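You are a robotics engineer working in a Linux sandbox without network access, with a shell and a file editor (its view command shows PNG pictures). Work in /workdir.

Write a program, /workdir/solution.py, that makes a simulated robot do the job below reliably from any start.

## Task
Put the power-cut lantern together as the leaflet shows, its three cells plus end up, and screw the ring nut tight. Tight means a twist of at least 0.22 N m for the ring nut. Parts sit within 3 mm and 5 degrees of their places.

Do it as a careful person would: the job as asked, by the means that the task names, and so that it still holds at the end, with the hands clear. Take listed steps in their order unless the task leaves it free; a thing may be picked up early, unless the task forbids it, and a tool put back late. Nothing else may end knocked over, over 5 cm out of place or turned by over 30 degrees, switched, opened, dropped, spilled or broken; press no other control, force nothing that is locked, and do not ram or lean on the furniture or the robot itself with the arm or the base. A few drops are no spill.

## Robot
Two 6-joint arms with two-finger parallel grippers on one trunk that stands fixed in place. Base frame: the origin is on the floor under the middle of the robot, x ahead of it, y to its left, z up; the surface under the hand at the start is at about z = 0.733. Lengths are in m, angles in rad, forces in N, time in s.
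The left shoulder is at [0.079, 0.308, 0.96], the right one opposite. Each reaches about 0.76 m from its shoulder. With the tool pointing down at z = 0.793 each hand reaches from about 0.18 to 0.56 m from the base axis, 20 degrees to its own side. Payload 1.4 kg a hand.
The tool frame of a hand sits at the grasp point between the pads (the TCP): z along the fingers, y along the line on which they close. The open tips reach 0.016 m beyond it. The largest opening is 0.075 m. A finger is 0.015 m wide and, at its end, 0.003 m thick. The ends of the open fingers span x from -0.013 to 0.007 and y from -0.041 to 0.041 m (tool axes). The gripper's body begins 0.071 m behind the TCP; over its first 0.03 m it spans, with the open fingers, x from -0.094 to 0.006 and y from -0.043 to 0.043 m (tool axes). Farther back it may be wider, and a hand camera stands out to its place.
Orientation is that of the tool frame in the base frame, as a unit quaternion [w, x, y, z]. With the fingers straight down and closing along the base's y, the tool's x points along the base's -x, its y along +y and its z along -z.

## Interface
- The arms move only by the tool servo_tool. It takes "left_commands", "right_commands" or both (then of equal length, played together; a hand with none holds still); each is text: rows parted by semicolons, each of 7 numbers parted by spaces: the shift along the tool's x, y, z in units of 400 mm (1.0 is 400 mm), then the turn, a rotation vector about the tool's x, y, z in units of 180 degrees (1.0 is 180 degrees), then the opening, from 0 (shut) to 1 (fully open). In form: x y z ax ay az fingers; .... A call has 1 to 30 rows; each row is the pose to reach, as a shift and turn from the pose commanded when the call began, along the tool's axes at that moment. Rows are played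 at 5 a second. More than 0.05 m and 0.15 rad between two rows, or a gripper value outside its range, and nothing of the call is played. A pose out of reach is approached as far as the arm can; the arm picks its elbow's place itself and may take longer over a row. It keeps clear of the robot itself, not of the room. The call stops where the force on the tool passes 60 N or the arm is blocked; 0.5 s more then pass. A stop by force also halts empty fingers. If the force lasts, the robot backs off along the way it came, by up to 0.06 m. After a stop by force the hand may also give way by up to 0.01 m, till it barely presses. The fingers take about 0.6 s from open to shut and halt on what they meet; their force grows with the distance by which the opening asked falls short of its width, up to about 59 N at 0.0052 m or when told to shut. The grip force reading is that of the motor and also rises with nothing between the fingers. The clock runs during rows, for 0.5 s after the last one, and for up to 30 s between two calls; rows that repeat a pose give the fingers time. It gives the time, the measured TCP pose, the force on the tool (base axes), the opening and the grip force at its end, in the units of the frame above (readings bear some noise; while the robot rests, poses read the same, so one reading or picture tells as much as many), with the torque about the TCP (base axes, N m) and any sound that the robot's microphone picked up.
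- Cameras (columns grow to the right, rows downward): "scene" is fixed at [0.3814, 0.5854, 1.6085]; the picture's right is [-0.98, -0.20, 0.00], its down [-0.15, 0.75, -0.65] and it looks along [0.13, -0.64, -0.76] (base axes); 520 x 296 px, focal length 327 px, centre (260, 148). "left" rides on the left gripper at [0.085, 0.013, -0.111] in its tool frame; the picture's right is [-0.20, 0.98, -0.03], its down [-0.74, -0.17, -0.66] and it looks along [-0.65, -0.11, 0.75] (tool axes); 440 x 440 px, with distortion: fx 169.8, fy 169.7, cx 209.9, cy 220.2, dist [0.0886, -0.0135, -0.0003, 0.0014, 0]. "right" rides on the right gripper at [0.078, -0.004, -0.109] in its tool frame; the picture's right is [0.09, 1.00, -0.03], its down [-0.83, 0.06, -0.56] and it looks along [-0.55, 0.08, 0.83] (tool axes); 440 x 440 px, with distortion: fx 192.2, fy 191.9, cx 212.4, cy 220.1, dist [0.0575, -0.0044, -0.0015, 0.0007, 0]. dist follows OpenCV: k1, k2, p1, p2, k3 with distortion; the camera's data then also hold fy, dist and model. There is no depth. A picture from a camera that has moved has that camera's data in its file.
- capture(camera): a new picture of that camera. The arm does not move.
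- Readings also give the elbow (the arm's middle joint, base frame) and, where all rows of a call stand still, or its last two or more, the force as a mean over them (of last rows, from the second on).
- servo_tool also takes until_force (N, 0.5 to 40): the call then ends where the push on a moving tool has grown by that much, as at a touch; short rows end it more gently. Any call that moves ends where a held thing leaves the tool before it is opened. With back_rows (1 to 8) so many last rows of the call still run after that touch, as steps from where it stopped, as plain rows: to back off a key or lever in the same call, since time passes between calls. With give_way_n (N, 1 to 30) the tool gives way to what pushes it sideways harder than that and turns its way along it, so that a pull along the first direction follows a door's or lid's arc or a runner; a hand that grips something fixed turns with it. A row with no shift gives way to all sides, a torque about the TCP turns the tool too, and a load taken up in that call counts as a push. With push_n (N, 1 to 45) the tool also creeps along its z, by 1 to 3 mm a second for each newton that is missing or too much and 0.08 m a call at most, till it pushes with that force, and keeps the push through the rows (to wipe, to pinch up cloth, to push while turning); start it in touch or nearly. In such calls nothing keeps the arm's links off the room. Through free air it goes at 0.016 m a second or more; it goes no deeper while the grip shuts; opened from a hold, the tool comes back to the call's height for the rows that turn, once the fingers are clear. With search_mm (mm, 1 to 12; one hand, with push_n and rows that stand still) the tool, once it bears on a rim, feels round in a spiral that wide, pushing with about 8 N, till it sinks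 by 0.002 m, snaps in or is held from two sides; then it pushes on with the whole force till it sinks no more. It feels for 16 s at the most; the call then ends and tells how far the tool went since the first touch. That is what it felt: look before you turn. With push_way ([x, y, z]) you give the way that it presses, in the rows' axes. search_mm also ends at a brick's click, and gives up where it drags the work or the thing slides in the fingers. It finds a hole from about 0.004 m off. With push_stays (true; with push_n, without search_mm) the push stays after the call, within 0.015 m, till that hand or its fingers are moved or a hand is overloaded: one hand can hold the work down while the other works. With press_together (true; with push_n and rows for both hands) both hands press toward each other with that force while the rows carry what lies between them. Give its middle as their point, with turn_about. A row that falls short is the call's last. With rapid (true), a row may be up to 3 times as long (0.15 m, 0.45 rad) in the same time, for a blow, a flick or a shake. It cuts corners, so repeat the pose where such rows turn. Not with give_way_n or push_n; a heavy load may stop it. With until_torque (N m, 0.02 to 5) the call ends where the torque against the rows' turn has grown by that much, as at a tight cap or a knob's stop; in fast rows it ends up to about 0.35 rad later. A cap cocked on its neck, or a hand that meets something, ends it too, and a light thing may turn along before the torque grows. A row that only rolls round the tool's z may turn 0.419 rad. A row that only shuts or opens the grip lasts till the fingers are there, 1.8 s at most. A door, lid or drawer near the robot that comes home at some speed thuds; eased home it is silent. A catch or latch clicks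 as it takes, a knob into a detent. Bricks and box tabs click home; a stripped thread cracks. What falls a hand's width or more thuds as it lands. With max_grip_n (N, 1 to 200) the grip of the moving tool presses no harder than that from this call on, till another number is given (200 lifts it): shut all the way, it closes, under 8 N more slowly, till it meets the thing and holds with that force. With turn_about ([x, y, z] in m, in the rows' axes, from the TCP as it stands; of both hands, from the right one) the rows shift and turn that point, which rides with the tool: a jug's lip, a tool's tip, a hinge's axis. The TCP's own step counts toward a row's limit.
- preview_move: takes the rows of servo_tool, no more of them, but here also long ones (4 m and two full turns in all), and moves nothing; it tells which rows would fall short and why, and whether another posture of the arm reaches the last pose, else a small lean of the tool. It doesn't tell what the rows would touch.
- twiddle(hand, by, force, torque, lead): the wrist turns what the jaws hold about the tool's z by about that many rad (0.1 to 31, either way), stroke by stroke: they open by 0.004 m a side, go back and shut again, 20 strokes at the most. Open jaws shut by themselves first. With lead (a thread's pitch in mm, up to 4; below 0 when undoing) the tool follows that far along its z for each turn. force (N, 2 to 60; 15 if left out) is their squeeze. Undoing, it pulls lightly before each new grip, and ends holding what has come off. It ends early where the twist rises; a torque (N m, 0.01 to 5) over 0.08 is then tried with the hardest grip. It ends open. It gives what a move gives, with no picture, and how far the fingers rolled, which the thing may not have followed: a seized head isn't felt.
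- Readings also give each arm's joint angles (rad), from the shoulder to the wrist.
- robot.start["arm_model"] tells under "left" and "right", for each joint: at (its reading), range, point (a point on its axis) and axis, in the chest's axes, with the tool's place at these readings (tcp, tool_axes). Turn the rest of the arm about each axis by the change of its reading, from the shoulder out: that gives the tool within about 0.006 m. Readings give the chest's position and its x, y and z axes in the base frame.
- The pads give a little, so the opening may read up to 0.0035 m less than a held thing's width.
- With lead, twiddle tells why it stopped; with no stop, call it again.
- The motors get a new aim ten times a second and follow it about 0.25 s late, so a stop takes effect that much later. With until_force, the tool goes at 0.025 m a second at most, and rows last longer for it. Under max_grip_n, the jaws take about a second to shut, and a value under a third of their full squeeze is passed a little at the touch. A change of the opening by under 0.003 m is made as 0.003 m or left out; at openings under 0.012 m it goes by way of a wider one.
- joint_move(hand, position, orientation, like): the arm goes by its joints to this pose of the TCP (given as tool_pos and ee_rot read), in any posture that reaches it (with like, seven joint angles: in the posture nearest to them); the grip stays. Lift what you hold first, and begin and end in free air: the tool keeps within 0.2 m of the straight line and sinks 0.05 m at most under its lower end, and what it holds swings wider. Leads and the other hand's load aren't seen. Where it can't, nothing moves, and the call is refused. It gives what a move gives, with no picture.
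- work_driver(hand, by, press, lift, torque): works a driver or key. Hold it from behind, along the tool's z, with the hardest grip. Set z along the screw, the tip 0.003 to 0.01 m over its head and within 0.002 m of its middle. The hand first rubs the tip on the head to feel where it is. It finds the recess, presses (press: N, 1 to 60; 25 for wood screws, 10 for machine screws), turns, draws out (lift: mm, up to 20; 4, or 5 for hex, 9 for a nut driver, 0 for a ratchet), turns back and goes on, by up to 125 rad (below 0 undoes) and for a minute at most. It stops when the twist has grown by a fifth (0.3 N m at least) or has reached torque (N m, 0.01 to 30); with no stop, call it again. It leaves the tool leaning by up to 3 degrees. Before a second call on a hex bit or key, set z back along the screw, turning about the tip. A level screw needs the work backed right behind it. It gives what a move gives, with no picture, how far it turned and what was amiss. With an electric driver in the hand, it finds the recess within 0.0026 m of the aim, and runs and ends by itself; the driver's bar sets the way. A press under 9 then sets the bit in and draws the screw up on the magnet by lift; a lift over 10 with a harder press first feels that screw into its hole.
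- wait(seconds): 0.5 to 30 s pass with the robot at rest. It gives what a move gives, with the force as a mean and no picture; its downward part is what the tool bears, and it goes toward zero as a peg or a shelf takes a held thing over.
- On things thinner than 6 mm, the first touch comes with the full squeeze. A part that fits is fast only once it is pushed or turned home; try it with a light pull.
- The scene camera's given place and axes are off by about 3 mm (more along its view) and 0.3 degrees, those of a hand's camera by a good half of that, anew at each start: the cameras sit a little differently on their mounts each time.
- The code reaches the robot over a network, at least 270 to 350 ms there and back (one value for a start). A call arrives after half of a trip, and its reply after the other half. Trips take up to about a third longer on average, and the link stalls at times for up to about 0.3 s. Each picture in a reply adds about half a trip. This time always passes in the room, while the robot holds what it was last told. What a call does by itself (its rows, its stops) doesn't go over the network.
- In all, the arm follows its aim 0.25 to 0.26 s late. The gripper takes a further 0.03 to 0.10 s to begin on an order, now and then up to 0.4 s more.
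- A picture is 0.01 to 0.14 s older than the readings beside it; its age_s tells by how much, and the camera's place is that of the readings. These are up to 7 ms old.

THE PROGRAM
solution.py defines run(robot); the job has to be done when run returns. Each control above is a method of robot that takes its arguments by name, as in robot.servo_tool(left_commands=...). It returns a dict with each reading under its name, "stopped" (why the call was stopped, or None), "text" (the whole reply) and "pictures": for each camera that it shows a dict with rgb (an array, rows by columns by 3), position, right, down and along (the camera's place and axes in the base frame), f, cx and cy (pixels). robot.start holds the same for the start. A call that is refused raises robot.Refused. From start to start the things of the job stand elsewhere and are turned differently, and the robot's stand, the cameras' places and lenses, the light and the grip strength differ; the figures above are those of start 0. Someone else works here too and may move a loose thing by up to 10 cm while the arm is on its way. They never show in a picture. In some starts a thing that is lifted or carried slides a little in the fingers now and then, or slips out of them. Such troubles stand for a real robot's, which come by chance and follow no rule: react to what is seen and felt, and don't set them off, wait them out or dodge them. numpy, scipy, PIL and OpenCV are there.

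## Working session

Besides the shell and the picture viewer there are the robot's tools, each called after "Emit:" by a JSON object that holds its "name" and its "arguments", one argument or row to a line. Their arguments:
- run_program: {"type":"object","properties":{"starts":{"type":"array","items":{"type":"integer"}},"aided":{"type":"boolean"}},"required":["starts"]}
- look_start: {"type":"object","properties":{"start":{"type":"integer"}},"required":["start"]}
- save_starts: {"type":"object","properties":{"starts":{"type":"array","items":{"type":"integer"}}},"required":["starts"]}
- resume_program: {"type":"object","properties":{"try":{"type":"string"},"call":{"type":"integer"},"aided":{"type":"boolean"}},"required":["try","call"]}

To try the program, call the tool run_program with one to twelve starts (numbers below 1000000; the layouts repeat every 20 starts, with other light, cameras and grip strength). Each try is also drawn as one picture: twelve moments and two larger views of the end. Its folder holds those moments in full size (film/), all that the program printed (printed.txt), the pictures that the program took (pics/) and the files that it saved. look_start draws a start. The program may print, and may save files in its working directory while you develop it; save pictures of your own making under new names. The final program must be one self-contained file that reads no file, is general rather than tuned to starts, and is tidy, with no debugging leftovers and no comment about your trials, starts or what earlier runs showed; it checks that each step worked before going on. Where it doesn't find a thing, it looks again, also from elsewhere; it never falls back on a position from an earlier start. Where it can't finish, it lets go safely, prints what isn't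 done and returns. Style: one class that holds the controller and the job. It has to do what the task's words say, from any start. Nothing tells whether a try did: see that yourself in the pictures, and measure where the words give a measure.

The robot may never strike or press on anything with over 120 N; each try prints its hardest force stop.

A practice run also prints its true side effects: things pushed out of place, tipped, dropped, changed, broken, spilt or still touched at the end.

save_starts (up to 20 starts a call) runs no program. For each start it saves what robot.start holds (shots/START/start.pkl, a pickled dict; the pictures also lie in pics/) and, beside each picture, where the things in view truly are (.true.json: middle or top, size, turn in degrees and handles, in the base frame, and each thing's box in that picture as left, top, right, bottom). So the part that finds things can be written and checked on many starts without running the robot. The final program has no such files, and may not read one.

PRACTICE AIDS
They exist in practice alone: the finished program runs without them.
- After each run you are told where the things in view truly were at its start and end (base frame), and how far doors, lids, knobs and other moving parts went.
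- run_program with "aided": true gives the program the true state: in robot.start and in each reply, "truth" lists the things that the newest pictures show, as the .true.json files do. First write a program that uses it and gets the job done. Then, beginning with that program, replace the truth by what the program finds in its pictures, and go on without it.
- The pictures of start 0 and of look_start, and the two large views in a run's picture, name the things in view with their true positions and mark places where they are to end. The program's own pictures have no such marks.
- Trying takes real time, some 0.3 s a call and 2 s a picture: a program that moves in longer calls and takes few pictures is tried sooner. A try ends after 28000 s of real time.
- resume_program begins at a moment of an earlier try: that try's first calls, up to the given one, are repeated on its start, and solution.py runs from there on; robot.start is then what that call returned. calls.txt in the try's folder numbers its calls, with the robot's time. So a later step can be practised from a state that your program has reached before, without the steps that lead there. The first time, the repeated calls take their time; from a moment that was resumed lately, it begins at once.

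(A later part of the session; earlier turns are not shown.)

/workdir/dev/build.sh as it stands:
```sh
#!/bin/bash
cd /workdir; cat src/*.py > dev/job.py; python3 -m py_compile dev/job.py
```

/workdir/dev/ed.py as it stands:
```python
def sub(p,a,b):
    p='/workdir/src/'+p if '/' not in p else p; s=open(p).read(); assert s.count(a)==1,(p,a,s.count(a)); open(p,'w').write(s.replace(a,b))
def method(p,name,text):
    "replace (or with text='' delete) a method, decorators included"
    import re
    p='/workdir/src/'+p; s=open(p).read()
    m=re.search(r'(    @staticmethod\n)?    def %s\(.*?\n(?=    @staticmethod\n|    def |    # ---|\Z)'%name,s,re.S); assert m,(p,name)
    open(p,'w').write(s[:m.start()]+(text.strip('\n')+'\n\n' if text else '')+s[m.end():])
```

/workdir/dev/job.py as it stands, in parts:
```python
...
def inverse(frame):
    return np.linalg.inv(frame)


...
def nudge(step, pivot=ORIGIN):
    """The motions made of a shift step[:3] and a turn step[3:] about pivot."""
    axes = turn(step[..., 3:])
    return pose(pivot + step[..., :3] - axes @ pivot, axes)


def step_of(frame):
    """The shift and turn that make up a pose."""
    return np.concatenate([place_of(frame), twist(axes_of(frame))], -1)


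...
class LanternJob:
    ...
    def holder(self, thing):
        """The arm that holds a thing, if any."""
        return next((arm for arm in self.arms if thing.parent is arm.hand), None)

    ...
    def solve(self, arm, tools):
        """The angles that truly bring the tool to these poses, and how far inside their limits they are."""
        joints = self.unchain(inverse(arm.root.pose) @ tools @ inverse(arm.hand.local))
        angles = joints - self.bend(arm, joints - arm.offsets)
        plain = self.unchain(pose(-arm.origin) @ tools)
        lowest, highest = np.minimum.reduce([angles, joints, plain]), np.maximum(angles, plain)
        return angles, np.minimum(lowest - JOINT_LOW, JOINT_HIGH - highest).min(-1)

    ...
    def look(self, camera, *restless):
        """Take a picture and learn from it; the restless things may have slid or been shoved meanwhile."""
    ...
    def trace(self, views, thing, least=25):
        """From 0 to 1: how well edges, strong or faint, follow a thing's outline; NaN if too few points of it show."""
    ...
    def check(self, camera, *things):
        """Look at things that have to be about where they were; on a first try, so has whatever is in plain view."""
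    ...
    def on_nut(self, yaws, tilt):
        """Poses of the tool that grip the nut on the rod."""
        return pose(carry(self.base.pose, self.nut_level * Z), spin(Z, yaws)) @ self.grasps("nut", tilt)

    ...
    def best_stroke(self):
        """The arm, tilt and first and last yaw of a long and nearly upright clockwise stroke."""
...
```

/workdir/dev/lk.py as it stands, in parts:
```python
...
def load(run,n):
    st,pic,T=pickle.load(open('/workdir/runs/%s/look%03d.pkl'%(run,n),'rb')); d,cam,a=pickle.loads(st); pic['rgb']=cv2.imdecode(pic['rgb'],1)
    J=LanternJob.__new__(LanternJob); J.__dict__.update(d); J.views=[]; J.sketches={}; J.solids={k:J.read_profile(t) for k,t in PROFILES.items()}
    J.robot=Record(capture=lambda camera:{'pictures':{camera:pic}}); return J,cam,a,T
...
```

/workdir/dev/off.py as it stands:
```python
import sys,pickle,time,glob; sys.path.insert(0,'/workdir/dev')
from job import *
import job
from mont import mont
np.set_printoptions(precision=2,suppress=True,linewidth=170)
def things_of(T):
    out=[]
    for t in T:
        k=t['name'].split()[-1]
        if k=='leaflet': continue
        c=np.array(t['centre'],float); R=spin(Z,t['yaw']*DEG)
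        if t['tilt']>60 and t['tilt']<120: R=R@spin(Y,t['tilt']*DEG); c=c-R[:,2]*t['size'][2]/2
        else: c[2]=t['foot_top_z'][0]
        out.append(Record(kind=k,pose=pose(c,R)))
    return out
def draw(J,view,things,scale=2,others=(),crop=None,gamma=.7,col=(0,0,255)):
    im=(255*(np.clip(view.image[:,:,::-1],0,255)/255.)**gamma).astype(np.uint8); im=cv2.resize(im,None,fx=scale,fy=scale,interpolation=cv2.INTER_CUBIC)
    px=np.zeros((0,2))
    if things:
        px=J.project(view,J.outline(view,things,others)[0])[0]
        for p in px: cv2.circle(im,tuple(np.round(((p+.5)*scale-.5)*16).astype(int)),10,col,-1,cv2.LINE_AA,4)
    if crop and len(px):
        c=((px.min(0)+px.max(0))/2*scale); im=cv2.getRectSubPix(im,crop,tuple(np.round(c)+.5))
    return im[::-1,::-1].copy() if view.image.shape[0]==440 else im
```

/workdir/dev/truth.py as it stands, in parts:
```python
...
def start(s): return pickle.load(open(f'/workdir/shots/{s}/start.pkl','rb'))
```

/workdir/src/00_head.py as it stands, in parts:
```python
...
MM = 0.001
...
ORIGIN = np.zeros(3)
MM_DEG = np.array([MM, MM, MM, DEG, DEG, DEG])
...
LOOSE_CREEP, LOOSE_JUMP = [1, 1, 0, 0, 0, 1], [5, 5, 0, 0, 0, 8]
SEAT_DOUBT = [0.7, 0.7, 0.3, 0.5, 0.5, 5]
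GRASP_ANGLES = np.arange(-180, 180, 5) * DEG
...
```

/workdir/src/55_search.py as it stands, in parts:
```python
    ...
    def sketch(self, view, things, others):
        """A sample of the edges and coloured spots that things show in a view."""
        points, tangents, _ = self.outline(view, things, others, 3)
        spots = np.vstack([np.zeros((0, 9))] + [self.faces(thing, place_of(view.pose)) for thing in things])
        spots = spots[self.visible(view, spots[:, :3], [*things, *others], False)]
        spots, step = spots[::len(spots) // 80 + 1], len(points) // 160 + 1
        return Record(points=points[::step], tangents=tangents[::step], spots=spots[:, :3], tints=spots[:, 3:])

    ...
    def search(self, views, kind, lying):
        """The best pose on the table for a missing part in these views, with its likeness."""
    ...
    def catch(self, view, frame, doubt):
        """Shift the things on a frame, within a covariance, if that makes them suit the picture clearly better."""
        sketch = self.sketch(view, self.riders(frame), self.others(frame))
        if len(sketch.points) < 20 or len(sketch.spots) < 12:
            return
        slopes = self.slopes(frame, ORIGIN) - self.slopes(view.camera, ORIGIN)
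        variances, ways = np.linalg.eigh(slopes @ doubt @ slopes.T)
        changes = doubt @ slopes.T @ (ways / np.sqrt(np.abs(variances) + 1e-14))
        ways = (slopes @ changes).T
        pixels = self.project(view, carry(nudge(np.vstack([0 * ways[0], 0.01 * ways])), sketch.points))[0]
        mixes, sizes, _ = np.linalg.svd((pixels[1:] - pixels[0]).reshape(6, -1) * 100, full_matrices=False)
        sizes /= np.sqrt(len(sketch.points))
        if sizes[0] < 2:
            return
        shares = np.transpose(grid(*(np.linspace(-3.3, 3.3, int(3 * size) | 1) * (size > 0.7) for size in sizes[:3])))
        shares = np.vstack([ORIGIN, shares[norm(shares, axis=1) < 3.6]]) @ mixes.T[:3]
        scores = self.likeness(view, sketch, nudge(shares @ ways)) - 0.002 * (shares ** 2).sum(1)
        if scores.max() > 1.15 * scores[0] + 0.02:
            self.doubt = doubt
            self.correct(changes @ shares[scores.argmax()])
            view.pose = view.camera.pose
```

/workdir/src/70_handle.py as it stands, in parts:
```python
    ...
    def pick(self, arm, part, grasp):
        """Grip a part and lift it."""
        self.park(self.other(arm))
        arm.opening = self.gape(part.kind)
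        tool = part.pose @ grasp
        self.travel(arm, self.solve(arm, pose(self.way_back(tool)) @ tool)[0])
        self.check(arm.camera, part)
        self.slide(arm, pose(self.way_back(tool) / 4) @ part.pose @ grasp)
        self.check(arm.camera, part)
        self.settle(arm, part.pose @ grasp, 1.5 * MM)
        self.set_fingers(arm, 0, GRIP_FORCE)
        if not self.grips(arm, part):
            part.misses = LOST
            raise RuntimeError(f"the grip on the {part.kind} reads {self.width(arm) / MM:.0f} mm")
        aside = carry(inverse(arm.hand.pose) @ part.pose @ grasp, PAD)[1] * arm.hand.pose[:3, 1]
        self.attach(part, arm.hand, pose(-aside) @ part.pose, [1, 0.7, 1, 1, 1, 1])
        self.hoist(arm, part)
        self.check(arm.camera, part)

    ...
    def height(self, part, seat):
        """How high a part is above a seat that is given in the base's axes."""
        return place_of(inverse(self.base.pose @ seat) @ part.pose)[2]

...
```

View /tmp/a.png

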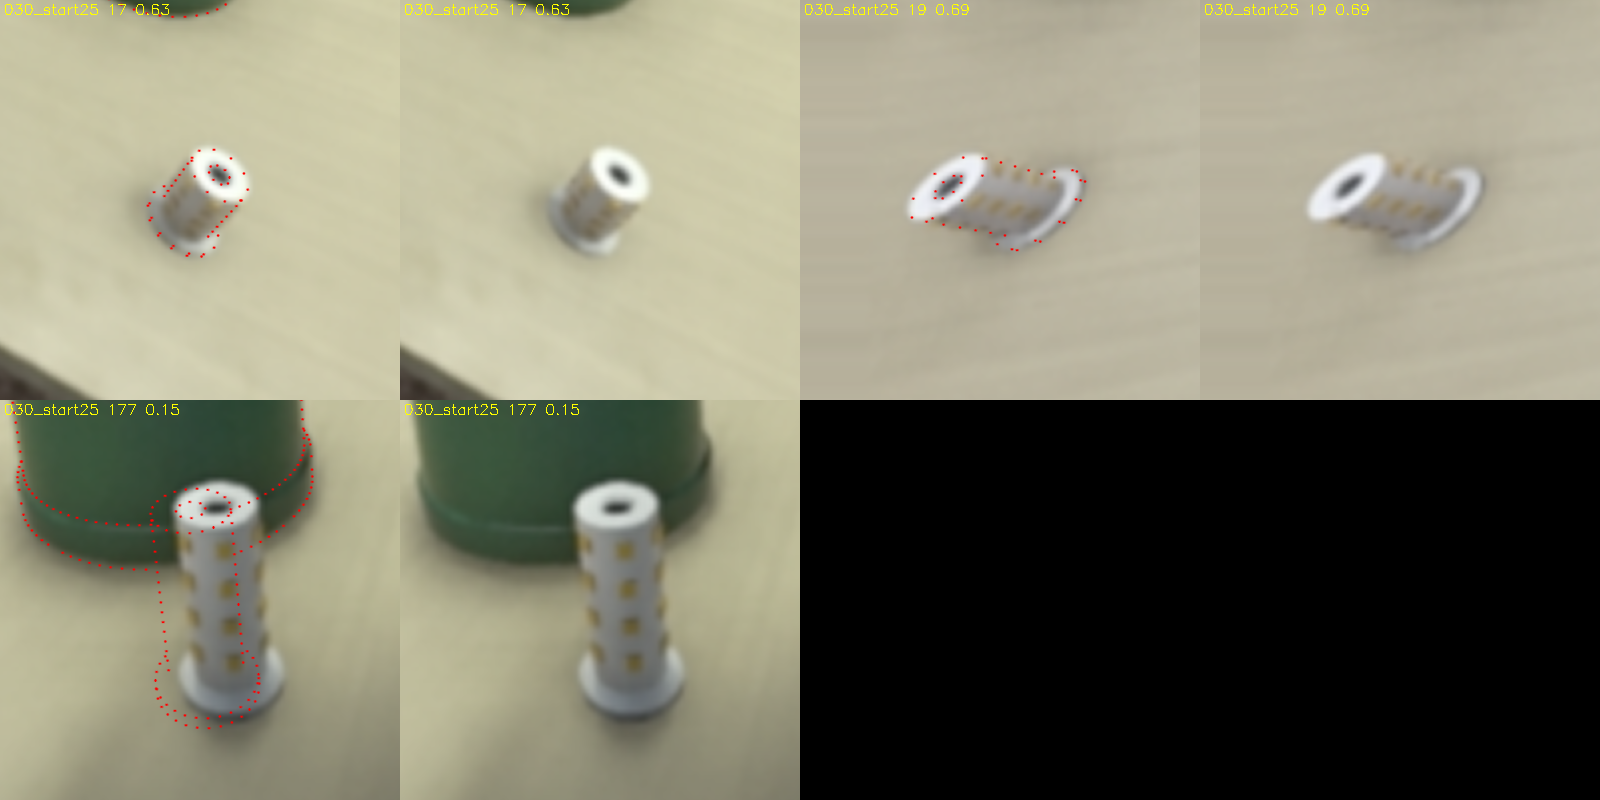

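```bash
cd /workdir/dev; python3 - <<'E'
from ed import *
sub('55_search.py','''        slopes = self.slopes(frame, ORIGIN) - self.slopes(view.camera, ORIGIN)
''','''        pivot = sketch.points.mean(0)
        slopes = self.slopes(frame, pivot) - self.slopes(view.camera, pivot)
''')
sub('55_search.py','nudge(np.vstack([0 * ways[0], 0.01 * ways]))','nudge(np.vstack([0 * ways[0], 0.01 * ways]), pivot)')
sub('55_search.py','nudge(shares @ ways))','nudge(shares @ ways, pivot))')
sub('70_handle.py','''            self.check(arm.camera, part)
            self.look(watcher.camera)
            if (height := self.height(part, seat)) < 2.8 * MM:
''','''            if self.height(part, seat) > SEAT_GAP / 2:
                self.look(watcher.camera, self.base)
                self.check(arm.camera, part)
            if (height := self.height(part, seat)) < SEAT_GAP:
''')
sub('00_head.py','SEAT_DOUBT = [0.7, 0.7, 0.3, 0.5, 0.5, 5]','SEAT_DOUBT, SEAT_GAP = [0.7, 0.7, 0.3, 0.5, 0.5, 5], 2.8 * MM')
E
./build.sh; cat > t27.py <<'E'
import os; os.environ['OMP_NUM_THREADS']=os.environ['OPENBLAS_NUM_THREADS']='1'
from lk import *
import glob,re
for f in sorted(glob.glob('/workdir/runs/%s/log.txt'%sys.argv[1])):
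    run=f.split('/')[-2]
    for l in open(f):
        m=re.search(r'CATCH (?!table)(\w+) (.*)',l)
        if m:
            n=int(l.split()[0][1:]); J,cam,a,T=load(run,n); p=[t for t in a if t.kind==m[1]][0]; b=p.local.copy(); v=J.look(cam,*a); d=step_of(inverse(b)@p.local)/MM_DEG
            print(run,n,cam.name,'held' if J.holder(p) else '',m[1],'old',m[2][:24],re.search(r'\[(.*)\]',l)[1],'new %.0f %.0f %.0f/%.0f %.0f %.0f'%tuple(d),'%.2f'%J.trace([v],p))
E
timeout 500 python3 t27.py '0[23][03456]_*'; echo; cat ../runs/0[23][03456]_*/log.txt | awk '/INSERT/{k=$4} prev ~ /(slide lower|feel thread|feel insert)/ && / look .*true/ {match(prev,/rel [^t]*/); split(substr(prev,RSTART,RLENGTH),a," "); match($0,/true [^[]*/); split(substr($0,RSTART,RLENGTH),b," "); if(a[4]<2.8){n++; if(a[4]<1.4)m++; if(b[4]>1) print k,a[4],b[4]}} {prev=$0} END{print n,m}'
```

```text
024_start2 29 right held base old 6 2 0/1 -2 -0  ho53 ce84 ba*34  new 5 1 1/0 -2 1 0.83
024_start2 39 right  cell old 3 -1 1/-0 -0 1  hd79 ce*70  new -0 0 0/0 0 -0 0.84
024_start2 45 right held cell old 6 1 4/1 -5 0  hd87 ce*58  new 1 0 0/0 -1 0 0.85
024_start2 61 right  base old 1 0 0/0 -0 2  ho38 ce54 gl27 ba*54  new -0 -2 0/0 0 0 0.79
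024_start2 67 left  cell old -1 0 -0/-0 -0 1  ce*47  new -1 -0 -0/0 0 -9 0.77
024_start2 125 left  base old 2 3 -0/0 -0 5  ho69 hd74 ce82 ba*46  new 0 -2 -0/0 0 0 0.77
024_start2 129 right  cell old 3 0 1/0 -0 11  ho41 ce*34 to52 gl46 ba32  new 0 -0 0/0 0 1 0.79
024_start2 137 right held cell old 0 0 1/-0 0 -0  to44 gl49 ba31 ce*33  new 1 0 1/-0 1 -0 0.91
024_start2 139 right  base old 1 -1 -0/-0 -0 -2  ho48 ba*35 ce*40  new 0 2 -0/-0 -0 -0 0.78
024_start2 159 left  housing old 3 1 0/-0 -0 4  ho*51 ba42  new -1 2 0/0 0 -0 0.76
024_start2 163 left held housing old 1 -0 1/-0 -1 -0  ba53 ho*59  new 1 -0 1/0 0 -0 0.74
024_start2 179 left  base old 1 -1 0/-0 -0 1  ba*56 ho*54  new -1 1 0/-0 -0 -1 0.77
024_start2 190 left held housing old -5 1 3/1 4 3  ho*51  new -9 2 1/2 7 0 0.82
024_start2 203 left  base old 3 1 1/0 -0 -7  ho*63  new -0 -0 0/-0 -0 -0 0.86
024_start2 207 left  base old 1 1 0/-0 0 5  ho*56  new -1 0 0/0 0 0 0.82
024_start2 243 left  tower old 0 3 1/0 -0 -0  to*37  new 0 1 -0/0 -0 0 0.64
024_start2 245 left  tower old -1 1 0/-0 -0 -1  to*33  new 1 1 -0/-0 0 -1 0.67
024_start2 278 right held globe old -0 -2 -1/-1 0 0  ba46 gl*53  new -0 -0 -1/1 0 -0 0.57
024_start2 287 right  base old 10 4 2/0 -0 13  ba*17 gl*40  new 0 -0 -0/-0 -0 -1 0.75
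024_start2 296 right held globe old -1 -3 1/-4 1 -0  ba*24 gl*38  new -1 -4 1/-3 1 -0 0.65
024_start2 303 right  base old 2 -1 0/0 -0 5  ba*35 gl*33  new 0 -0 -0/-0 -0 -6 0.70
024_start2 311 right  hood old 3 -3 0/-0 -0 6  ba35  new 2 -2 0/0 0 -11 0.88
024_start2 313 right  hood old 6 -3 1/-0 0 10  hd*61 ba38  new -1 -0 -0/0 0 -0 0.80
024_start2 318 right held hood old 3 -0 1/-1 2 1  ba36 hd*50  new 3 1 0/0 -0 0 0.83
024_start2 320 right  base old 2 4 1/0 -0 -4  ba*27 hd*46  new -0 0 0/-0 -0 -3 0.65
024_start2 336 right  base old 0 -0 -0/0 0 6  ba*23 hd*44  new 0 1 -0/0 0 13 0.65
024_start2 340 right  base old 4 3 0/0 -0 -4  ba*29  new -2 -2 0/-0 -0 -4 0.70
024_start2 374 left  base old 1 -1 -0/-0 -0 2 ([0.515, 0.036, 0.822], -22.0, 0), ([0.515, 0.036, 0.925], 176.0, 0)] [ ba*39  new 0 0 -0/-0 -0 -0 0.72
024_start6 38 right  base old -6 -3 -1/-0 0 -7  ho66 ba*38 nu69 gl29 ce*74  new 0 1 0/0 -0 0 0.74
024_start6 46 right  base old 0 -3 0/-0 -0 0  ho61 ba*62 ce27 nu62 gl36  new -0 0 -0/0 0 -0 0.77
024_start6 50 left  cell old -2 1 -1/0 0 0  ho69 ba63 ce*72 gl53  new 1 0 0/0 0 10 0.81
024_start6 52 left  cell old 10 8 1/0 -0 14  ho69 ce*24 gl39  new -0 -0 0/0 0 0 0.74
024_start6 56 left held cell old -1 0 -2/0 0 -0  ho76 gl46 ce*67  new -2 1 -2/1 2 -0 0.85
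024_start6 75 left  base old -12 -4 1/-0 0 2  ba*66 ce68 to36  new 2 -1 0/0 -0 0 0.78
024_start6 80 right  cell old 4 -4 0/-0 -0 -9  ho43 ba39 hd66 ce*79 nu55 to48  new 0 -1 -0/0 0 -14 0.81
024_start6 88 right  base old 0 -2 0/-0 -0 -0  ho60 ba*49 hd75 nu70 gl44 ce*58  new -0 1 -0/0 -0 0 0.77
024_start6 98 right  base old 0 5 -0/0 0 -0  ho66 ba*39 nu76 gl27 ce*50  new -0 -0 0/0 -0 -0 0.68
024_start6 102 right  base old 2 -3 0/-0 -0 4  ho63 ba*60 hd71 nu77 gl33  new 0 -0 0/0 0 0 0.72
024_start6 120 left  base old 2 -2 -0/-0 -0 -3  to54 ho*58  new -1 1 0/-0 0 -1 nan
024_start6 127 left  base old -3 -6 0/-0 0 -9  to48 ho*48  new -0 0 -0/0 -0 0 0.87
024_start6 135 left  base old -0 -10 0/-0 0 12  to52 ho*51  new 0 1 0/-0 0 -0 0.68
024_start6 150 right held tower old -0 2 9/7 2 -0  hd69 to*30  new -0 1 0/0 0 0 0.56
024_start6 152 right held tower old -0 1 -4/1 0 -0  ba*49 gl50 to*57  new 4 -13 -7/-21 -6 0 0.58
024_start6 156 right  base old -1 2 -0/0 -0 -2  ba*48 gl46 to*52  new 2 -4 0/-0 -0 19 0.61
024_start6 164 right  base old -6 -2 0/-0 0 -11  ba*24 nu67 gl41 to*34  new -1 -0 -0/-0 -0 1 0.59
024_start6 168 right  base old -1 2 -0/0 0 4  ba*40 nu70 gl52  new 3 1 0/0 -0 3 0.46
024_start6 172 left  globe old 15 -3 3/-0 -0 -9  gl*36  new -0 1 -0/-0 -0 -4 0.67
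024_start6 174 left  globe old -15 5 -2/-0 -0 5  gl*30  new -13 2 -0/-0 0 1 0.56
024_start6 178 left held globe old 8 0 -0/0 -5 -0  gl*27  new -5 1 -4/-0 0 0 0.66
024_start6 185 left held globe old 10 -2 -2/1 3 -0  ba51 nu66 gl*37  new -12 3 -2/1 4 0 0.63
024_start6 189 left  globe old -15 5 -2/0 0 2  ba32 nu65 gl*52  new -16 5 0/-0 0 -6 0.66
024_start6 194 right  globe old 2 -1 0/-0 0 -7  nu69 gl*51  new 0 -1 -0/0 -0 0 0.62
024_start6 198 right held globe old 1 2 1/2 -1 -0  nu74 gl*42  new 0 0 1/-1 1 0 0.58
024_start6 200 right  base old -4 -5 0/-0 0 7  ba*29 nu71 gl*42  new 8 -11 0/0 0 54 0.60
024_start6 207 right  base old -4 2 -0/0 0 -6  ba*31 nu65 gl*41  new 0 3 -0/0 -0 -11 0.45
024_start6 216 right held globe old -2 -3 2/-4 2 -0 CATCH ba  ba*32 nu68 gl*46  new -2 -4 0/-4 2 -0 0.63
024_start6 225 right held globe old 4 5 -4/-4 2 4 CATCH base  ba*31 nu68 gl*34  new -2 -3 -0/-3 2 -0 0.57
024_start6 254 right  base old -1 -0 0/-0 0 6  ba*29 nu69 gl*25  new -1 0 0/0 0 1 0.44
024_start6 294 right  base old -3 -6 1/-0 0 7  ba*31 gl*38  new -0 0 -0/-0 0 0 0.39
024_start6 301 right held globe old 2 4 4/3 -2 0 CATCH base   ba*29 nu64 gl*25  new -3 -3 2/3 -2 -7 0.51
024_start6 310 right held globe old -1 -2 -2/-1 1 0  ba*27 nu70 gl*50  new -5 -6 0/-4 2 -9 0.60
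024_start6 328 right  base old -2 -2 0/-0 0 5  ba*30 nu63 gl*30  new -0 0 0/0 -0 -1 0.42
024_start6 357 right  base old -2 -2 0/-0 0 5  ba*33 nu65 gl*34  new -0 0 -0/0 -0 -0 0.43
024_start6 375 right  base old -2 -0 0/-0 0 3  ba*34 nu68 gl*30  new -0 0 -0/0 -0 -1 0.48
024_start6 388 right held globe old 11 16 -8/16 -11 6 CATCH   ba*32 gl*11  new -2 -2 -0/-2 2 0 0.50
024_start6 395 right held globe old 1 1 6/-2 1 6 CATCH base   ba*28 nu76 gl*26  new -10 -11 15/-15 12 -1 0.46
024_start6 404 right held globe old -1 -1 4/-2 2 -6 CATCH ba  ba*32 nu64 gl*30  new -7 -6 4/-7 8 -6 0.48
024_start6 413 right  base old -3 2 0/0 0 -3  ba*37 nu19 gl*27  new -2 -0 -0/-0 -0 -1 0.45
024_start6 422 right  base old -13 4 0/0 0 4  ba*34 nu58 gl*23  new -10 -1 0/0 0 28 0.56
024_start6 435 right held globe old 3 4 1/3 -3 0  ba*34 gl*29  new 0 -0 -3/-1 0 -7 0.45
024_start6 442 right held globe old 0 1 6/-1 1 0 CATCH base   ba*35 nu23 gl*30  new -11 -14 2/-16 12 5 0.59
024_start6 451 right held globe old 0 0 -0/1 -0 -7 CATCH bas  ba*33 nu12 gl*29  new -10 -11 -0/-9 8 -1 0.48
024_start6 460 right held globe old -0 0 6/-2 1 -0 CATCH bas  ba*31 nu6 gl*31  new -11 -18 -2/-23 14 5 0.54
024_start6 469 right held globe old -0 -1 -4/0 -0 0 CATCH ba  ba*32 nu10 gl*26  new -0 -0 -0/-0 -0 -0 0.25
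024_start6 482 right held globe old 1 1 2/1 -0 0  ba*42 gl*38  new -0 -0 1/-1 -0 -0 0.41
024_start6 489 right held globe old 0 0 2/-0 0 -0  ba*35 gl*29  new -8 -15 4/-15 10 6 0.31
024_start6 498 right held globe old -0 -1 -7/1 -1 0  ba*33 gl*21  new -9 -17 -4/-11 7 6 0.42
024_start6 507 right held globe old -4 -5 10/-8 5 -1 CATCH b  ba*36 gl*19  new -9 -16 -1/-17 10 7 0.54
024_start6 516 right held globe old -2 -3 -10/-5 3 -1  ba*33 gl*20  new -10 -17 -13/-14 7 -1 0.49
024_start6 529 right held globe old 10 16 1/18 -11 -6  ba*40 gl*20  new -12 -21 1/-21 13 6 0.50
024_start6 536 right held globe old 3 7 8/2 -1 -0  ba*50 nu6 gl*27  new 0 -0 0/0 -0 0 0.17
024_start6 546 right held globe old 2 4 6/-1 0 5 CATCH base   ba*22 nu3 gl*30  new -3 -7 17/-12 7 -6 0.49
024_start6 556 right held globe old -3 -5 1/-12 7 -0  ba*39 nu9 gl*34  new -7 -14 3/-20 11 4 0.48
024_start6 566 right held globe old -2 -3 4/-9 5 -1  ba*35 gl*31  new -1 -3 3/-6 4 -9 0.39
024_start6 579 right held globe old 2 4 -4/16 -10 14 CATCH b  ba*52 gl*9  new -1 -2 5/12 -7 2 0.42
024_start6 593 right held globe old -2 -2 3/-8 7 -2  nu61 gl*22  new -2 -2 14/-6 5 6 0.31
024_start6 595 right held globe old 2 2 -1/14 -13 -0  nu63 gl*14  new 0 -0 -0/-0 0 0 0.19
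024_start6 599 right  globe old 7 9 4/0 -0 19  nu72 gl*20  new -3 -0 0/0 0 0 0.21
024_start6 601 right  globe old -8 -3 -3/-0 0 -1  nu33 gl*33  new 1 -0 -0/0 0 0 0.27
024_start6 603 right  globe old -1 -8 -1/0 0 9  nu69 gl*29  new -1 1 0/0 0 0 0.10
024_start9 26 right  base old 3 0 0/-0 0 -4  ba*61  new 1 1 0/0 0 -0 0.84
024_start9 78 right held cell old 0 0 2/0 0 -0  hd78 ce*20  new 0 0 2/0 -1 -0 0.83
024_start9 86 right  base old 2 -2 -1/-0 -0 -1  ho68 ba*46 ce*28  new 0 -0 0/-0 -0 -0 0.76
024_start9 97 right  base old 0 4 1/0 0 -3  ho64 gl5 ba*46  new 0 0 -0/-0 -0 -0 0.78
024_start9 101 right  cell old 5 -1 -0/-0 -0 -11  ho69 ce*53 gl34 ba35  new 0 -0 0/0 0 0 0.86
024_start9 129 right  housing old 0 -0 -0/-0 -0 4  ho*68 gl50 ba65  new -0 0 0/0 0 0 0.81
024_start9 131 right  housing old 0 -0 -0/-0 -0 3  ho*60 gl38 ba33  new 1 1 -0/0 0 -0 0.73
024_start9 135 right held housing old 1 1 1/1 -1 0  gl43 ba44 ho*63  new 1 0 1/-1 -0 -0 0.72
024_start9 137 right held housing old 6 6 2/4 -4 0 CATCH base   ho*52  new 0 1 -0/0 0 0 0.69
024_start9 143 right  base old -1 1 0/0 0 2  ba*61 ho*59  new -0 1 0/0 0 1 0.75
024_start9 158 right  base old 4 5 1/0 -0 8  ba*70  new -1 -0 0/0 0 0 0.77
024_start9 175 left  base old 3 2 0/0 -0 -4  hd67 nu62 ba*59 to*41  new -1 -0 0/0 0 0 0.83
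024_start9 185 left  base old 0 0 0/0 -0 -3  hd66 ba*44 to*27  new 1 0 -0/0 0 6 0.76
024_start9 189 left  base old 3 -0 0/-0 -0 4  hd69 nu60 ba*59  new -2 0 0/-0 -0 -1 0.75
024_start9 193 left  globe old 0 2 1/0 -0 6  gl*48  new -0 0 -0/-0 0 -0 0.58
024_start9 201 left  base old 2 -0 0/-0 -0 0  hd65 ba*61 gl*28  new -0 1 -0/0 0 5 0.80
024_start9 221 right  hood old 3 -2 1/-0 -0 5  hd*70  new -0 0 -0/0 0 0 0.83
024_start9 243 right  hood old 0 -1 -0/-0 -0 2  hd*80  new 0 -1 -0/-0 0 9 0.87
024_start9 245 right  hood old 1 -2 -0/-0 -0 -2  hd*48  new -3 -3 0/0 -0 -5 0.77
024_start9 263 left  hood old 1 -1 1/-0 -0 -3  nu57 ba40 hd*71  new -0 -0 0/0 0 0 0.82
024_start9 269 left held hood old 2 -0 1/2 -0 -2  nu55 ba57 hd*39  new 0 -0 1/-0 0 -0 0.71
024_start9 271 left  base old -2 -0 -0/-0 0 4  ba*37 hd*42  new -0 -0 0/-0 -0 -0 0.62
024_start9 275 left  base old 8 5 1/-0 -0 9  ba*35 hd*41  new -1 1 0/0 0 1 0.57
024_start9 326 left  base old 2 2 1/0 -0 6 ([0.583, 0.026, 0.829], 87.0, 0), ([0.583, 0.026, 0.931], -153.0, 0)] [ ba*41  new 0 -0 0/-0 -0 -3 0.61
024_start9 369 left  base old 2 1 1/0 -0 3 ([0.579, 0.027, 0.829], 53.0, 0), ([0.579, 0.027, 0.931], -104.0, 0)] [ ba*38  new -0 -0 0/0 0 2 0.60
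024_start9 381 left  base old 1 3 1/0 -0 5 ([0.59, 0.039, 0.829], 7.0, 0), ([0.59, 0.039, 0.931], -150.0, 0)] [ ba*35  new 2 3 -0/0 0 7 0.56
024_start9 409 left  base old 5 -1 1/-0 -0 8 ([0.581, 0.027, 0.829], -21.0, 0), ([0.581, 0.027, 0.93], -152.0, 0)] [ ba*37  new -1 0 0/0 0 2 0.57
024_start9 431 left  base old 1 -0 1/-0 -0 4 ([0.581, 0.026, 0.829], -21.0, 0), ([0.581, 0.026, 0.929], 93.0, 0)] [ ba*39  new 0 -0 -0/0 0 22 0.60
024_start9 441 left  base old 1 -3 0/-0 -0 7 ([0.578, 0.026, 0.829], -23.0, 0), ([0.578, 0.026, 0.929], -22.0, 0)] [ ba*41  new -1 -0 0/-0 -0 -4 0.61
024_start9 462 left  base old 3 -0 1/-0 -0 -8 ([0.579, 0.026, 0.829], -24.0, 0), ([0.579, 0.026, 0.929], -22.0, 0)] [ ba*41  new 0 -0 -0/-0 -0 -1 0.64
024_start9 475 left  base old 4 -0 2/-0 -0 -8 ([0.579, 0.026, 0.829], -24.0, 0), ([0.579, 0.026, 0.929], -22.0, 0)] [ ba*39  new -1 1 0/-0 -0 -1 0.64
024_start9 478 left  base old 2 -3 1/-0 -0 8 ([0.579, 0.026, 0.829], -24.0, 0), ([0.579, 0.026, 0.929], -22.0, 0)] [ ba*46  new 1 -0 -0/0 -0 1 0.61
025_start10 28 left held base old 2 -1 1/-0 -1 0  ba*83  new 1 0 0/1 -0 0 0.84
025_start10 76 left held cell old 2 -1 3/-0 -1 -0  ba83 ce*82  new 1 -1 3/-0 0 0 0.85
025_start10 120 left held cell old -1 0 -2/0 1 0  ba*82 ce*88  new -2 1 -2/1 0 -0 0.87
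025_start10 177 right held housing old 1 2 -2/2 -1 0  ho*72  new -0 -0 -2/-0 0 -0 0.75
025_start10 293 right held hood old -1 -0 6/-2 7 -0  ba54 hd*20  new -2 -0 0/-1 4 -0 0.81
025_start10 310 right held nut old -1 -0 2/0 -1 0  nu*72  new 1 0 2/-0 3 1 0.72
025_start10 369 right  base old 1 2 -0/0 -0 -0  ba*68  new 1 3 -0/-0 0 4 0.66
025_start10 481 right  base old -0 2 0/0 0 -3  ba*65  new 3 0 -0/0 -0 -22 0.65
025_start14 50 left  base old -5 4 -2/0 0 38  ba*8 ce*70  new -2 -0 0/-0 0 1 0.03
025_start15 24 right  base old -0 -2 0/0 -0 -0  ba*80  new 1 1 0/-0 0 0 0.81
025_start15 45 left held cell old 2 -2 1/-1 -2 0  ba71 ce*72  new -1 -0 1/-1 -2 0 0.72
025_start15 48 left  base old -1 0 -0/0 0 -2  ba*86 ce*77  new 1 -1 -0/-0 -0 0 0.86
025_start15 102 right held cell old -1 1 -2/0 1 -0  ba*75 ce*80  new 1 -1 -3/0 1 -0 0.80
025_start15 189 left  base old 2 0 -0/0 -0 -1  ba*72 gl*63  new 0 -1 -0/-0 -0 0 0.72
025_start15 244 right  nut old 0 -2 -0/1 0 0  nu*87 ba67  new 0 -2 1/-1 -0 5 0.87
025_start15 446 right  base old 1 -1 0/-0 -0 4  ba*66  new 1 0 0/0 0 -11 0.67
025_start17 24 right  base old -2 2 0/0 0 -1  ba*83  new -1 -0 0/-0 0 1 0.84
025_start17 43 right  cell old 2 -0 0/-0 -0 -2  ce*70 ba82  new 1 1 -0/0 0 0 0.70
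025_start17 45 right  cell old 11 8 0/-0 -0 -11  ce*2 ba86  new -2 14 -0/0 0 -19 0.30
025_start19 23 left  base old -1 -1 1/-0 0 2  ba*88  new 1 -0 -0/0 0 -0 0.88
025_start19 30 left held base old -0 2 0/1 -0 -0  ba*84  new 0 1 -0/-0 0 0 0.84
025_start19 38 left  base old 0 -2 0/-0 -0 -4  ba*89  new 1 -1 0/0 -0 -2 0.88
025_start19 41 left  cell old -1 2 0/0 0 0  ce*91 ba82  new -0 1 -0/0 0 0 0.91
025_start19 52 right  base old -3 1 0/0 0 2  ba*60 ce58  new -1 -3 -0/-0 0 1 0.60
025_start19 157 left held housing old -2 -1 1/-0 2 4  ba74 ho*76  new -5 1 0/0 4 0 0.76
025_start19 205 left  base old 6 3 -1/0 -0 27  ba*79 gl*68  new -1 0 -0/-0 0 0 0.80
025_start19 406 right  hood old 1 1 1/0 -0 1  hd*83  new 1 1 0/-0 0 0 0.87
025_start19 452 right held hood old 0 0 -1/0 -1 -0  ba78 hd*78  new 0 -0 -1/-1 2 0 0.74
025_start19 459 left  hood old -1 -2 -0/-0 0 0  ba72 hd*82  new -0 -1 0/-0 -0 -0 0.82
025_start19 465 left held hood old -0 0 1/0 1 -0  ba84 hd*83  new 2 -1 1/-1 -0 0 0.81
025_start19 497 left held nut old 0 0 -2/-0 0 0  ba*72 nu*85  new 3 0 -1/0 -2 -0 0.85
025_start19 593 left  base old 1 -1 -0/-0 -0 2  ba*67  new 0 0 0/-0 0 1 0.64
025_start3 30 right held base old -5 -8 -4/-3 2 -0  ba*85  new -3 -5 -6/-2 1 -2 0.85
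025_start3 50 left  base old 4 -4 -0/-0 -0 -4  ba*62  new -1 0 0/-0 -0 -0 0.62
025_start3 145 left  base old 8 1 -0/-0 -0 1  ba*73 ce71  new 1 0 -0/0 0 1 0.73
025_start3 207 right held tower old -1 0 -1/0 1 0  to*73  new 1 -0 -2/0 0 0 0.73
025_start3 211 left  base old -2 2 0/0 0 4  ba*76  new 0 0 -0/0 0 0 0.76
025_start3 307 right held hood old -1 0 4/1 5 -0  ba64 hd*78  new -2 1 0/2 4 -0 0.79
025_start3 313 right held hood old -1 0 3/1 4 -0  ba62 hd*78  new -2 1 0/2 4 -0 0.79
026_start14 22 right  base old 1 2 0/0 -0 -3  ba*85  new -1 0 -0/-0 0 -0 0.85
026_start14 42 right  cell old -1 -2 -0/-0 0 0  ce*87 ba78  new -1 -0 0/0 0 0 0.87
026_start14 44 right  cell old 5 -0 0/-0 -0 -7  ce*87 ba83  new -0 0 0/0 0 4 0.87
026_start14 70 left  cell old 11 -3 1/0 -0 -31  ce*2 ba26  new -0 0 -0/0 0 -0 0.01
026_start17 31 right held base old -5 -0 -4/0 2 0  ba*84  new 1 -1 1/-0 -0 -0 0.84
026_start17 41 right  cell old 3 3 2/0 -0 10  ce*88  new 1 0 0/0 0 -1 0.88
026_start17 110 right  base old -1 -1 0/-0 0 -1  ba*83 ce*75  new -1 -1 -0/0 -0 -0 0.83
026_start17 143 right held housing old 2 3 2/2 -1 -0  ho*72  new 1 1 2/-0 -0 -0 0.72
026_start19 30 left held base old 2 2 4/1 -1 -0  ba*86  new 1 1 1/0 -0 0 0.86
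026_start19 80 left held base old -8 5 0/2 3 -0  ba*80  new -8 5 -2/2 3 -3 0.80
026_start19 106 left held cell old 1 -0 -1/-0 -1 0  ba74 ce*70  new -5 0 -3/0 4 -0 0.70
026_start19 179 left  tower old -0 2 0/0 0 -1  to*70  new 0 -0 0/0 0 -0 0.71
026_start19 181 left  tower old 5 -0 1/0 0 -22  to*63  new -1 -1 -0/-0 -0 17 0.63
026_start19 190 left  base old -0 -1 0/-0 0 -5  ba*84 to*77  new -0 0 0/-0 -0 -7 0.85
026_start19 294 left  nut old 0 -2 1/0 0 0  nu*76 ba77  new 0 -0 -0/0 0 -1 0.76
026_start21 40 left  cell old 4 5 0/0 -0 -5  ce*82 ba85  new 2 2 0/0 0 -3 0.82
026_start21 280 right held hood old 1 0 1/-1 1 3  ba62 hd*71  new -1 -1 -0/-1 2 3 0.75
026_start21 309 left  nut old -1 1 -3/-0 -0 0  ba65 nu*70  new -1 0 -3/-3 -3 7 0.70
026_start24 157 left held cell old 0 -1 2/-0 -0 0  ce*84  new -0 -1 1/0 0 0 0.84
026_start24 193 right  base old -1 -3 0/-0 0 -5  ba*75 ho82  new -0 -1 0/0 0 -0 0.74
026_start24 220 right  base old -1 1 -0/0 0 -5  ba*86 to*72  new 0 1 -0/-0 0 -0 0.87
026_start24 305 right  nut old -2 -16 18/-9 0 -8  ba71 nu*4  new 0 -9 0/-1 1 -7 0.69
026_start27 65 right  base old -3 -1 0/-0 0 1  ba*83 ce*84  new 0 0 -0/-0 0 0 0.83
026_start27 86 left  cell old 4 7 0/0 -0 10  ce*79 ba78  new 0 0 -0/0 0 -14 0.79
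026_start27 149 right held cell old 4 2 1/-5 5 1  ba*77 ce*82  new 1 2 -3/1 -1 -0 0.76
026_start27 243 right  base old 2 1 -0/0 -0 -3  ba*80 gl*64  new -0 2 -0/0 -0 -2 0.80
026_start27 275 right  base old 1 1 -0/0 -0 -3  ba*61 hd*77  new 0 0 -0/-0 0 15 0.63
026_start27 309 left  nut old -1 2 -0/0 0 0  ba78 nu*83  new -2 2 -1/-1 -1 5 0.84
026_start27 311 left  nut old 1 -2 -1/0 0 -0  ba80 nu*55  new 1 -2 -0/-2 -1 3 0.55
026_start27 329 left held nut old -1 -0 -2/0 -0 -0  ba62 nu*53  new -0 0 -1/0 -1 -0 0.53
026_start27 340 left  base old -1 1 0/0 0 6  ba*78  new 2 0 -0/-0 0 23 0.77
026_start35 49 right  base old -14 -19 -2/-0 0 -20  ba*2  new -21 3 0/-0 -0 -40 0.86
026_start35 93 left  cell old 1 2 -0/0 -0 -1  ce*79 ba78  new -0 -0 -0/-0 -0 -1 0.79
026_start35 99 left held cell old 1 -4 1/-2 -2 0  ba75 ce*78  new -0 -0 0/-0 -0 0 0.78
026_start35 188 left  tower old 1 2 0/0 -0 -1  ba81 to*64  new -1 1 -0/0 0 -1 0.64
026_start38 98 right  cell old 0 -2 0/-0 -0 1  ce*84  new 1 1 0/0 0 1 0.84
030_start14 40 right  cell old 1 -3 -0/-0 -0 3  ce*84 ba79  new -1 -0 0/0 0 11 0.85
030_start14 69 left  cell old 0 -2 0/-0 -0 0  ce*82 ba65  new -0 1 0/0 0 11 0.82
030_start14 100 right  cell old 2 -2 0/-0 -0 -8  ce*84 ba86  new -1 -0 0/0 0 -8 0.84
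030_start14 102 right  cell old 2 0 0/-0 -0 1  ce*77 ba88  new -1 0 0/0 0 0 0.78
030_start14 131 right  housing old -2 -2 -0/-0 0 -3  ho*73  new 2 0 0/0 0 10 0.73
030_start14 136 right held housing old 3 4 2/2 -1 0  ho*76  new 1 1 1/-0 -0 0 0.76
030_start14 177 left  base old -0 5 -0/0 0 7  ba*86 to*65  new -1 0 -0/-0 0 19 0.86
030_start14 202 left  globe old 1 -3 1/-0 -0 -6  gl*58  new -3 1 -0/-0 0 -9 0.59
030_start14 264 right held nut old 1 0 -2/-0 0 -0  nu*69  new 2 0 -1/1 -0 -0 0.70
030_start20 43 right  cell old -2 -1 -0/-0 0 -0  ce*79 ba84  new -1 -0 0/0 0 -0 0.79
030_start20 390 right  base old -2 -0 0/-0 0 0  ba*71  new -1 -0 0/-0 0 3 0.72
030_start22 41 left  base old -2 1 0/0 0 0  ba*82  new -4 1 -0/-0 0 0 0.82
030_start22 132 left  housing old -3 1 -0/0 0 -0  ho*75  new -0 1 -0/0 0 -0 0.75
030_start22 138 left held housing old 5 -1 3/-1 -2 0  ho*75  new 2 -1 2/0 0 -0 0.75
030_start22 361 right  base old -0 -1 -0/-0 0 3  ba*80  new 0 -0 0/-0 0 0 0.80
030_start23 42 left  cell old -1 -1 -0/-0 0 1  ce*76  new -0 0 -0/0 0 1 0.76
030_start23 51 left held cell old 0 -0 2/-0 -0 -0  ce*78  new 1 -1 1/-1 -1 -0 0.78
030_start23 65 left held cell old 7 -3 2/2 3 -2  ba61 ce*65  new -1 1 1/0 1 -0 0.69
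030_start23 69 right  base old -1 -4 0/-0 -0 2  ba*80  new -2 -3 -0/-0 -0 2 0.80
030_start23 73 right  cell old 3 -2 1/-0 -0 3  ce*87  new -0 0 -0/0 0 -0 0.86
030_start23 75 right  cell old -5 -0 -1/0 -0 1  ce*79  new -1 0 -0/0 0 0 0.80
030_start23 79 right held cell old 1 0 2/0 -0 -0  ce*84  new 1 0 2/-0 1 -0 0.84
030_start23 111 right  base old -2 0 0/-0 0 3  ba*78 ce*82  new -0 -0 -0/-0 -0 0 0.78
030_start23 228 right held hood old -0 0 1/0 1 0  hd*84  new 1 0 1/0 -0 -0 0.84
030_start23 263 right  nut old -0 7 -0/-1 -0 -0  ba91 nu*60  new 0 7 0/-0 0 4 0.59
030_start25 84 right  base old -2 -0 0/0 0 1  ce11 ba*78 ce*78  new -0 -0 0/-0 0 -0 0.78
030_start25 177 left  tower old 12 4 -1/0 -0 14  to*15 ba66  new -0 1 -0/-0 -0 -18 0.71
030_start25 191 left  tower old -0 2 -1/0 0 -0  ba72 to*68  new 0 1 0/-0 -0 -18 0.66
030_start25 202 left  base old -0 -2 -0/-0 0 -0  ba*83 to*75  new 1 -1 -0/-0 0 -1 0.83
030_start25 206 right  base old -8 3 0/-0 0 8  ba*79  new -2 1 0/-0 0 -0 0.78
030_start25 380 right  base old 1 3 -0/0 -0 -3  ba*78  new -0 2 0/-0 0 -4 0.78
030_start25 393 right  base old 1 3 -0/0 -0 -4  ba*80  new 1 1 -0/0 -0 4 0.81
030_start28 48 right  base old -2 0 0/-0 0 1  ba*80 ce*79  new 1 -0 -0/0 0 1 0.80
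030_start28 84 left held cell old -1 -0 -2/-0 1 -0  ba70 ce*77  new -1 0 -2/0 1 0 0.77
030_start28 114 left held cell old 7 -3 1/2 3 -2  gl14 ba67 ce*66  new -0 0 0/-0 0 -0 0.59
030_start28 212 left held globe old 1 -1 5/-1 -1 0  ba74 gl*41  new 0 -0 5/-2 -3 -0 0.40
030_start28 244 left held globe old 0 -0 -3/-0 -1 -0  ba29 gl*43  new -2 1 -5/1 2 0 0.43
030_start28 327 left  base old 8 1 2/-0 -0 10  ba*73  new 2 1 -0/0 0 24 0.72
030_start29 70 left  base old -0 5 1/0 0 -4  ba*83 ce*83  new -0 5 0/-0 -0 -4 0.84
030_start29 72 right  base old 3 -2 -0/-0 -0 3  nu31 ba*75 ce83  new 1 -0 0/0 0 0 0.75
030_start29 136 right  cell old -8 -0 -1/0 -0 1  ce*73  new -3 -1 0/0 0 0 0.74
030_start29 140 right held cell old 1 -0 4/0 -0 -0  ce*88  new 2 0 3/0 0 0 0.88
030_start29 207 right held tower old 1 1 2/1 -1 -0  to*69  new 1 1 1/0 -1 -0 0.69
030_start29 209 right  base old -1 2 -0/0 0 0  ba*83 to*70  new -1 1 -0/0 -0 -1 0.83
030_start29 244 left  base old -0 3 -0/0 0 -0  ba*79 gl*71  new -1 0 -0/-0 0 3 0.77
030_start3 30 right held base old -5 4 1/1 1 0  ba*86  new -3 4 1/2 1 1 0.87
030_start3 84 right held cell old -1 0 -3/-0 1 0  ce*86  new -1 0 -3/-0 2 0 0.86
030_start3 98 right held cell old -5 0 5/0 6 -0  ba80 ce*79  new -4 0 1/0 2 0 0.80
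030_start3 163 right held housing old -2 -4 2/-2 2 3  ho*83  new -6 -5 -0/-4 5 -0 0.85
030_start3 168 right held housing old -3 -2 5/-2 3 -0  ho*61  new -15 -12 2/-10 11 -4 0.92
030_start3 173 right held housing old -1 -1 -1/-0 1 -0  ho*92  new -2 -1 -1/-0 1 -4 0.92
030_start3 206 right held tower old 2 0 3/0 -1 0  to*73  new 2 0 2/-0 0 0 0.73
030_start3 257 right  hood old 2 0 1/0 -0 -3  hd*83  new -1 1 0/0 0 8 0.82
030_start3 263 right held hood old -0 0 1/0 1 0  hd*83  new 1 -0 1/0 -0 -0 0.83
030_start3 302 right  nut old -0 1 2/-0 0 -0  nu*82  new -0 -0 1/-3 1 -1 0.82
030_start3 313 right held nut old 1 -0 -1/0 0 -0  nu*68  new -1 0 -2/1 0 0 0.69
030_start30 74 right  cell old 7 -4 1/-0 -0 9  ce*77 ba55  new -0 0 -0/0 0 -11 0.75
030_start30 76 right  cell old 1 -2 -0/-0 -0 3  ce*73 ba58  new -0 -0 0/0 0 3 0.73
030_start30 147 right held cell old 1 0 2/0 -0 -0  ce*81  new 0 -1 2/-1 -1 0 0.81
030_start30 219 left  base old 2 1 -0/0 -0 1  ba*85 to*68  new 0 1 -0/-0 -0 -0 0.85
030_start30 308 right  nut old -0 3 -3/-0 -0 -0  nu*66  new -0 1 -2/-0 0 4 0.66
030_start30 392 left  base old 2 -1 0/-0 -0 -3  ba*78  new 2 -0 -0/-0 -0 -10 0.78
030_start31 85 right  cell old 1 -2 -0/-0 -0 1  ce*85  new -2 -1 0/-0 0 1 0.85
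030_start31 197 left  base old -2 -2 -0/-0 0 5  ba*84 to*59  new 1 -1 0/-0 0 2 0.85
030_start31 276 right  hood old 3 -0 0/-0 -0 3  hd*86  new 4 1 0/-0 0 9 0.85
030_start31 349 left  base old -5 6 -0/0 0 -11  ba*73  new -0 -0 0/-0 0 1 0.73
030_start35 31 right held base old -5 -9 0/-3 2 -0  ba*84  new -4 -7 0/-2 1 3 0.84
030_start35 49 left held cell old 3 -5 3/-3 -4 0  ba86 ce*82  new 1 -1 -0/-1 -1 0 0.82
030_start35 69 right  cell old -0 -2 -0/-0 -0 1  ce*85  new -1 -1 -0/0 0 1 0.85
030_start35 89 left  cell old 2 2 -0/0 -0 -2  ba80 ce*73  new 1 1 -0/-0 -0 -24 0.74
030_start35 198 left  tower old 1 2 0/0 -0 -1  to*70 ba78  new 0 -0 -0/0 -0 35 0.68
030_start35 206 left  base old 1 -3 -0/-0 -0 -3  nu4 ba*76 to*77  new 0 -2 -0/-0 0 -0 0.76

cell 0.2 2
nut 0.4 2
201 199
```

```bash
cd /workdir/dev; grep -h SCREW ../runs/030_*/log.txt | cut -c10-70 | tr '\n' ';'; cat > t28.py <<'E'
from lk import *
import glob,re
for run,n in [('030_start28',360),('026_start38',385)]:
    n=min((int(re.findall(r'look(\d+)',f)[0]) for f in glob.glob('/workdir/runs/%s/look*.pkl'%run)),key=lambda k:abs(k-n))
    J,cam,a,T=load(run,n); k=J.best_stroke(); q,s=J.solve(k.arm,J.on_nut(np.array([k.first,k.last]),k.tilt)); print(run,k.tilt/DEG,q,s,k.arm.offsets)
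    print([j['range'] for j in pickle.load(open('/workdir/shots/0/start.pkl','rb'))['arm_model']['left']['joints']]) if run[2]=='0' else 0
E
python3 t28.py; grep -B2 -A2 "#356 " ../runs/030_start28/log.txt | cut -c1-120
```

```text
 SCREW left 0.0 75.0 -155.0 [0.3433 0.0607 0.7268]; SCREW right 0.0 120.0 -105.0 [ 0.4576 -0.2407  0.7316]; SCREW right 0.0 130.0 -100.0 [ 0.3833 -0.2049  0.7304]; SCREW left 0.0 80.0 -150.0 [0.3615 0.1016 0.7224]; SCREW right 10.0 135.0 -55.0 [ 0.4213 -0.0198  0.7243]; SCREW left 20.0 45.0 -100.0 [0.4667 0.0818 0.7235]; SCREW left 0.0 80.0 -145.0 [0.3602 0.1364 0.735 ]; SCREW left 0.0 80.0 -150.0 [0.3635 0.1024 0.7217]; SCREW left 10.0 60.0 -115.0 [0.4543 0.1061 0.7244]; SCREW left 0.0 100.0 -130.0 [0.4012 0.2227 0.735 ]; SCREW left 0.0 75.0 -150.0 [0.3584 0.0633 0.7213];030_start28 20.0 [[-0.52  0.84  0.86  1.4   0.35 -1.25]
 [-0.44  0.84  0.86  1.4  -0.32  1.32]] [0.06 0.06] [ 0.01  0.   -0.   -0.05 -0.03 -0.03]
#354 t880 l circle wind miss -0.4 0.9 -2.8 lift -14.00 w 26.7 Fz 14 Mz 0.04 
#355 t882 l circle wind miss 0.7 1.1 -1.5 lift 0.00 w 26.7 Fz 1 Mz 0.02 
#356 !! left hand out of reach, approached as far as the arm can: row 1 (row 1: the arm can't take that pose from this p
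#360 t894 l circle screw miss -0.3 -0.3 -1.9 lift 0.00 w 49.7 Fz -2 Mz -0.04 
#361 t894 look left fix -0.8 -0.3 0.9  base 473 83 726 y-4 t0  nut 473 83 901 y149 t0 [ ba*72 ] Traceback (most recent call last):
  File "/workdir/dev/t28.py", line 6, in <module>
    print([j['range'] for j in pickle.load(open('/workdir/shots/0/start.pkl','rb'))['arm_model']['left']['joints']]) if run[2]=='0' else 0
                               ~~~~~~~~~~~~~~~~~~~~~~~~~~~~~~~~~~~~~~~~~~~~~~~~~~~~~~~~~~~~~~~~~~~~~~~~~^^^^^^^^^^
KeyError: 'joints'
```

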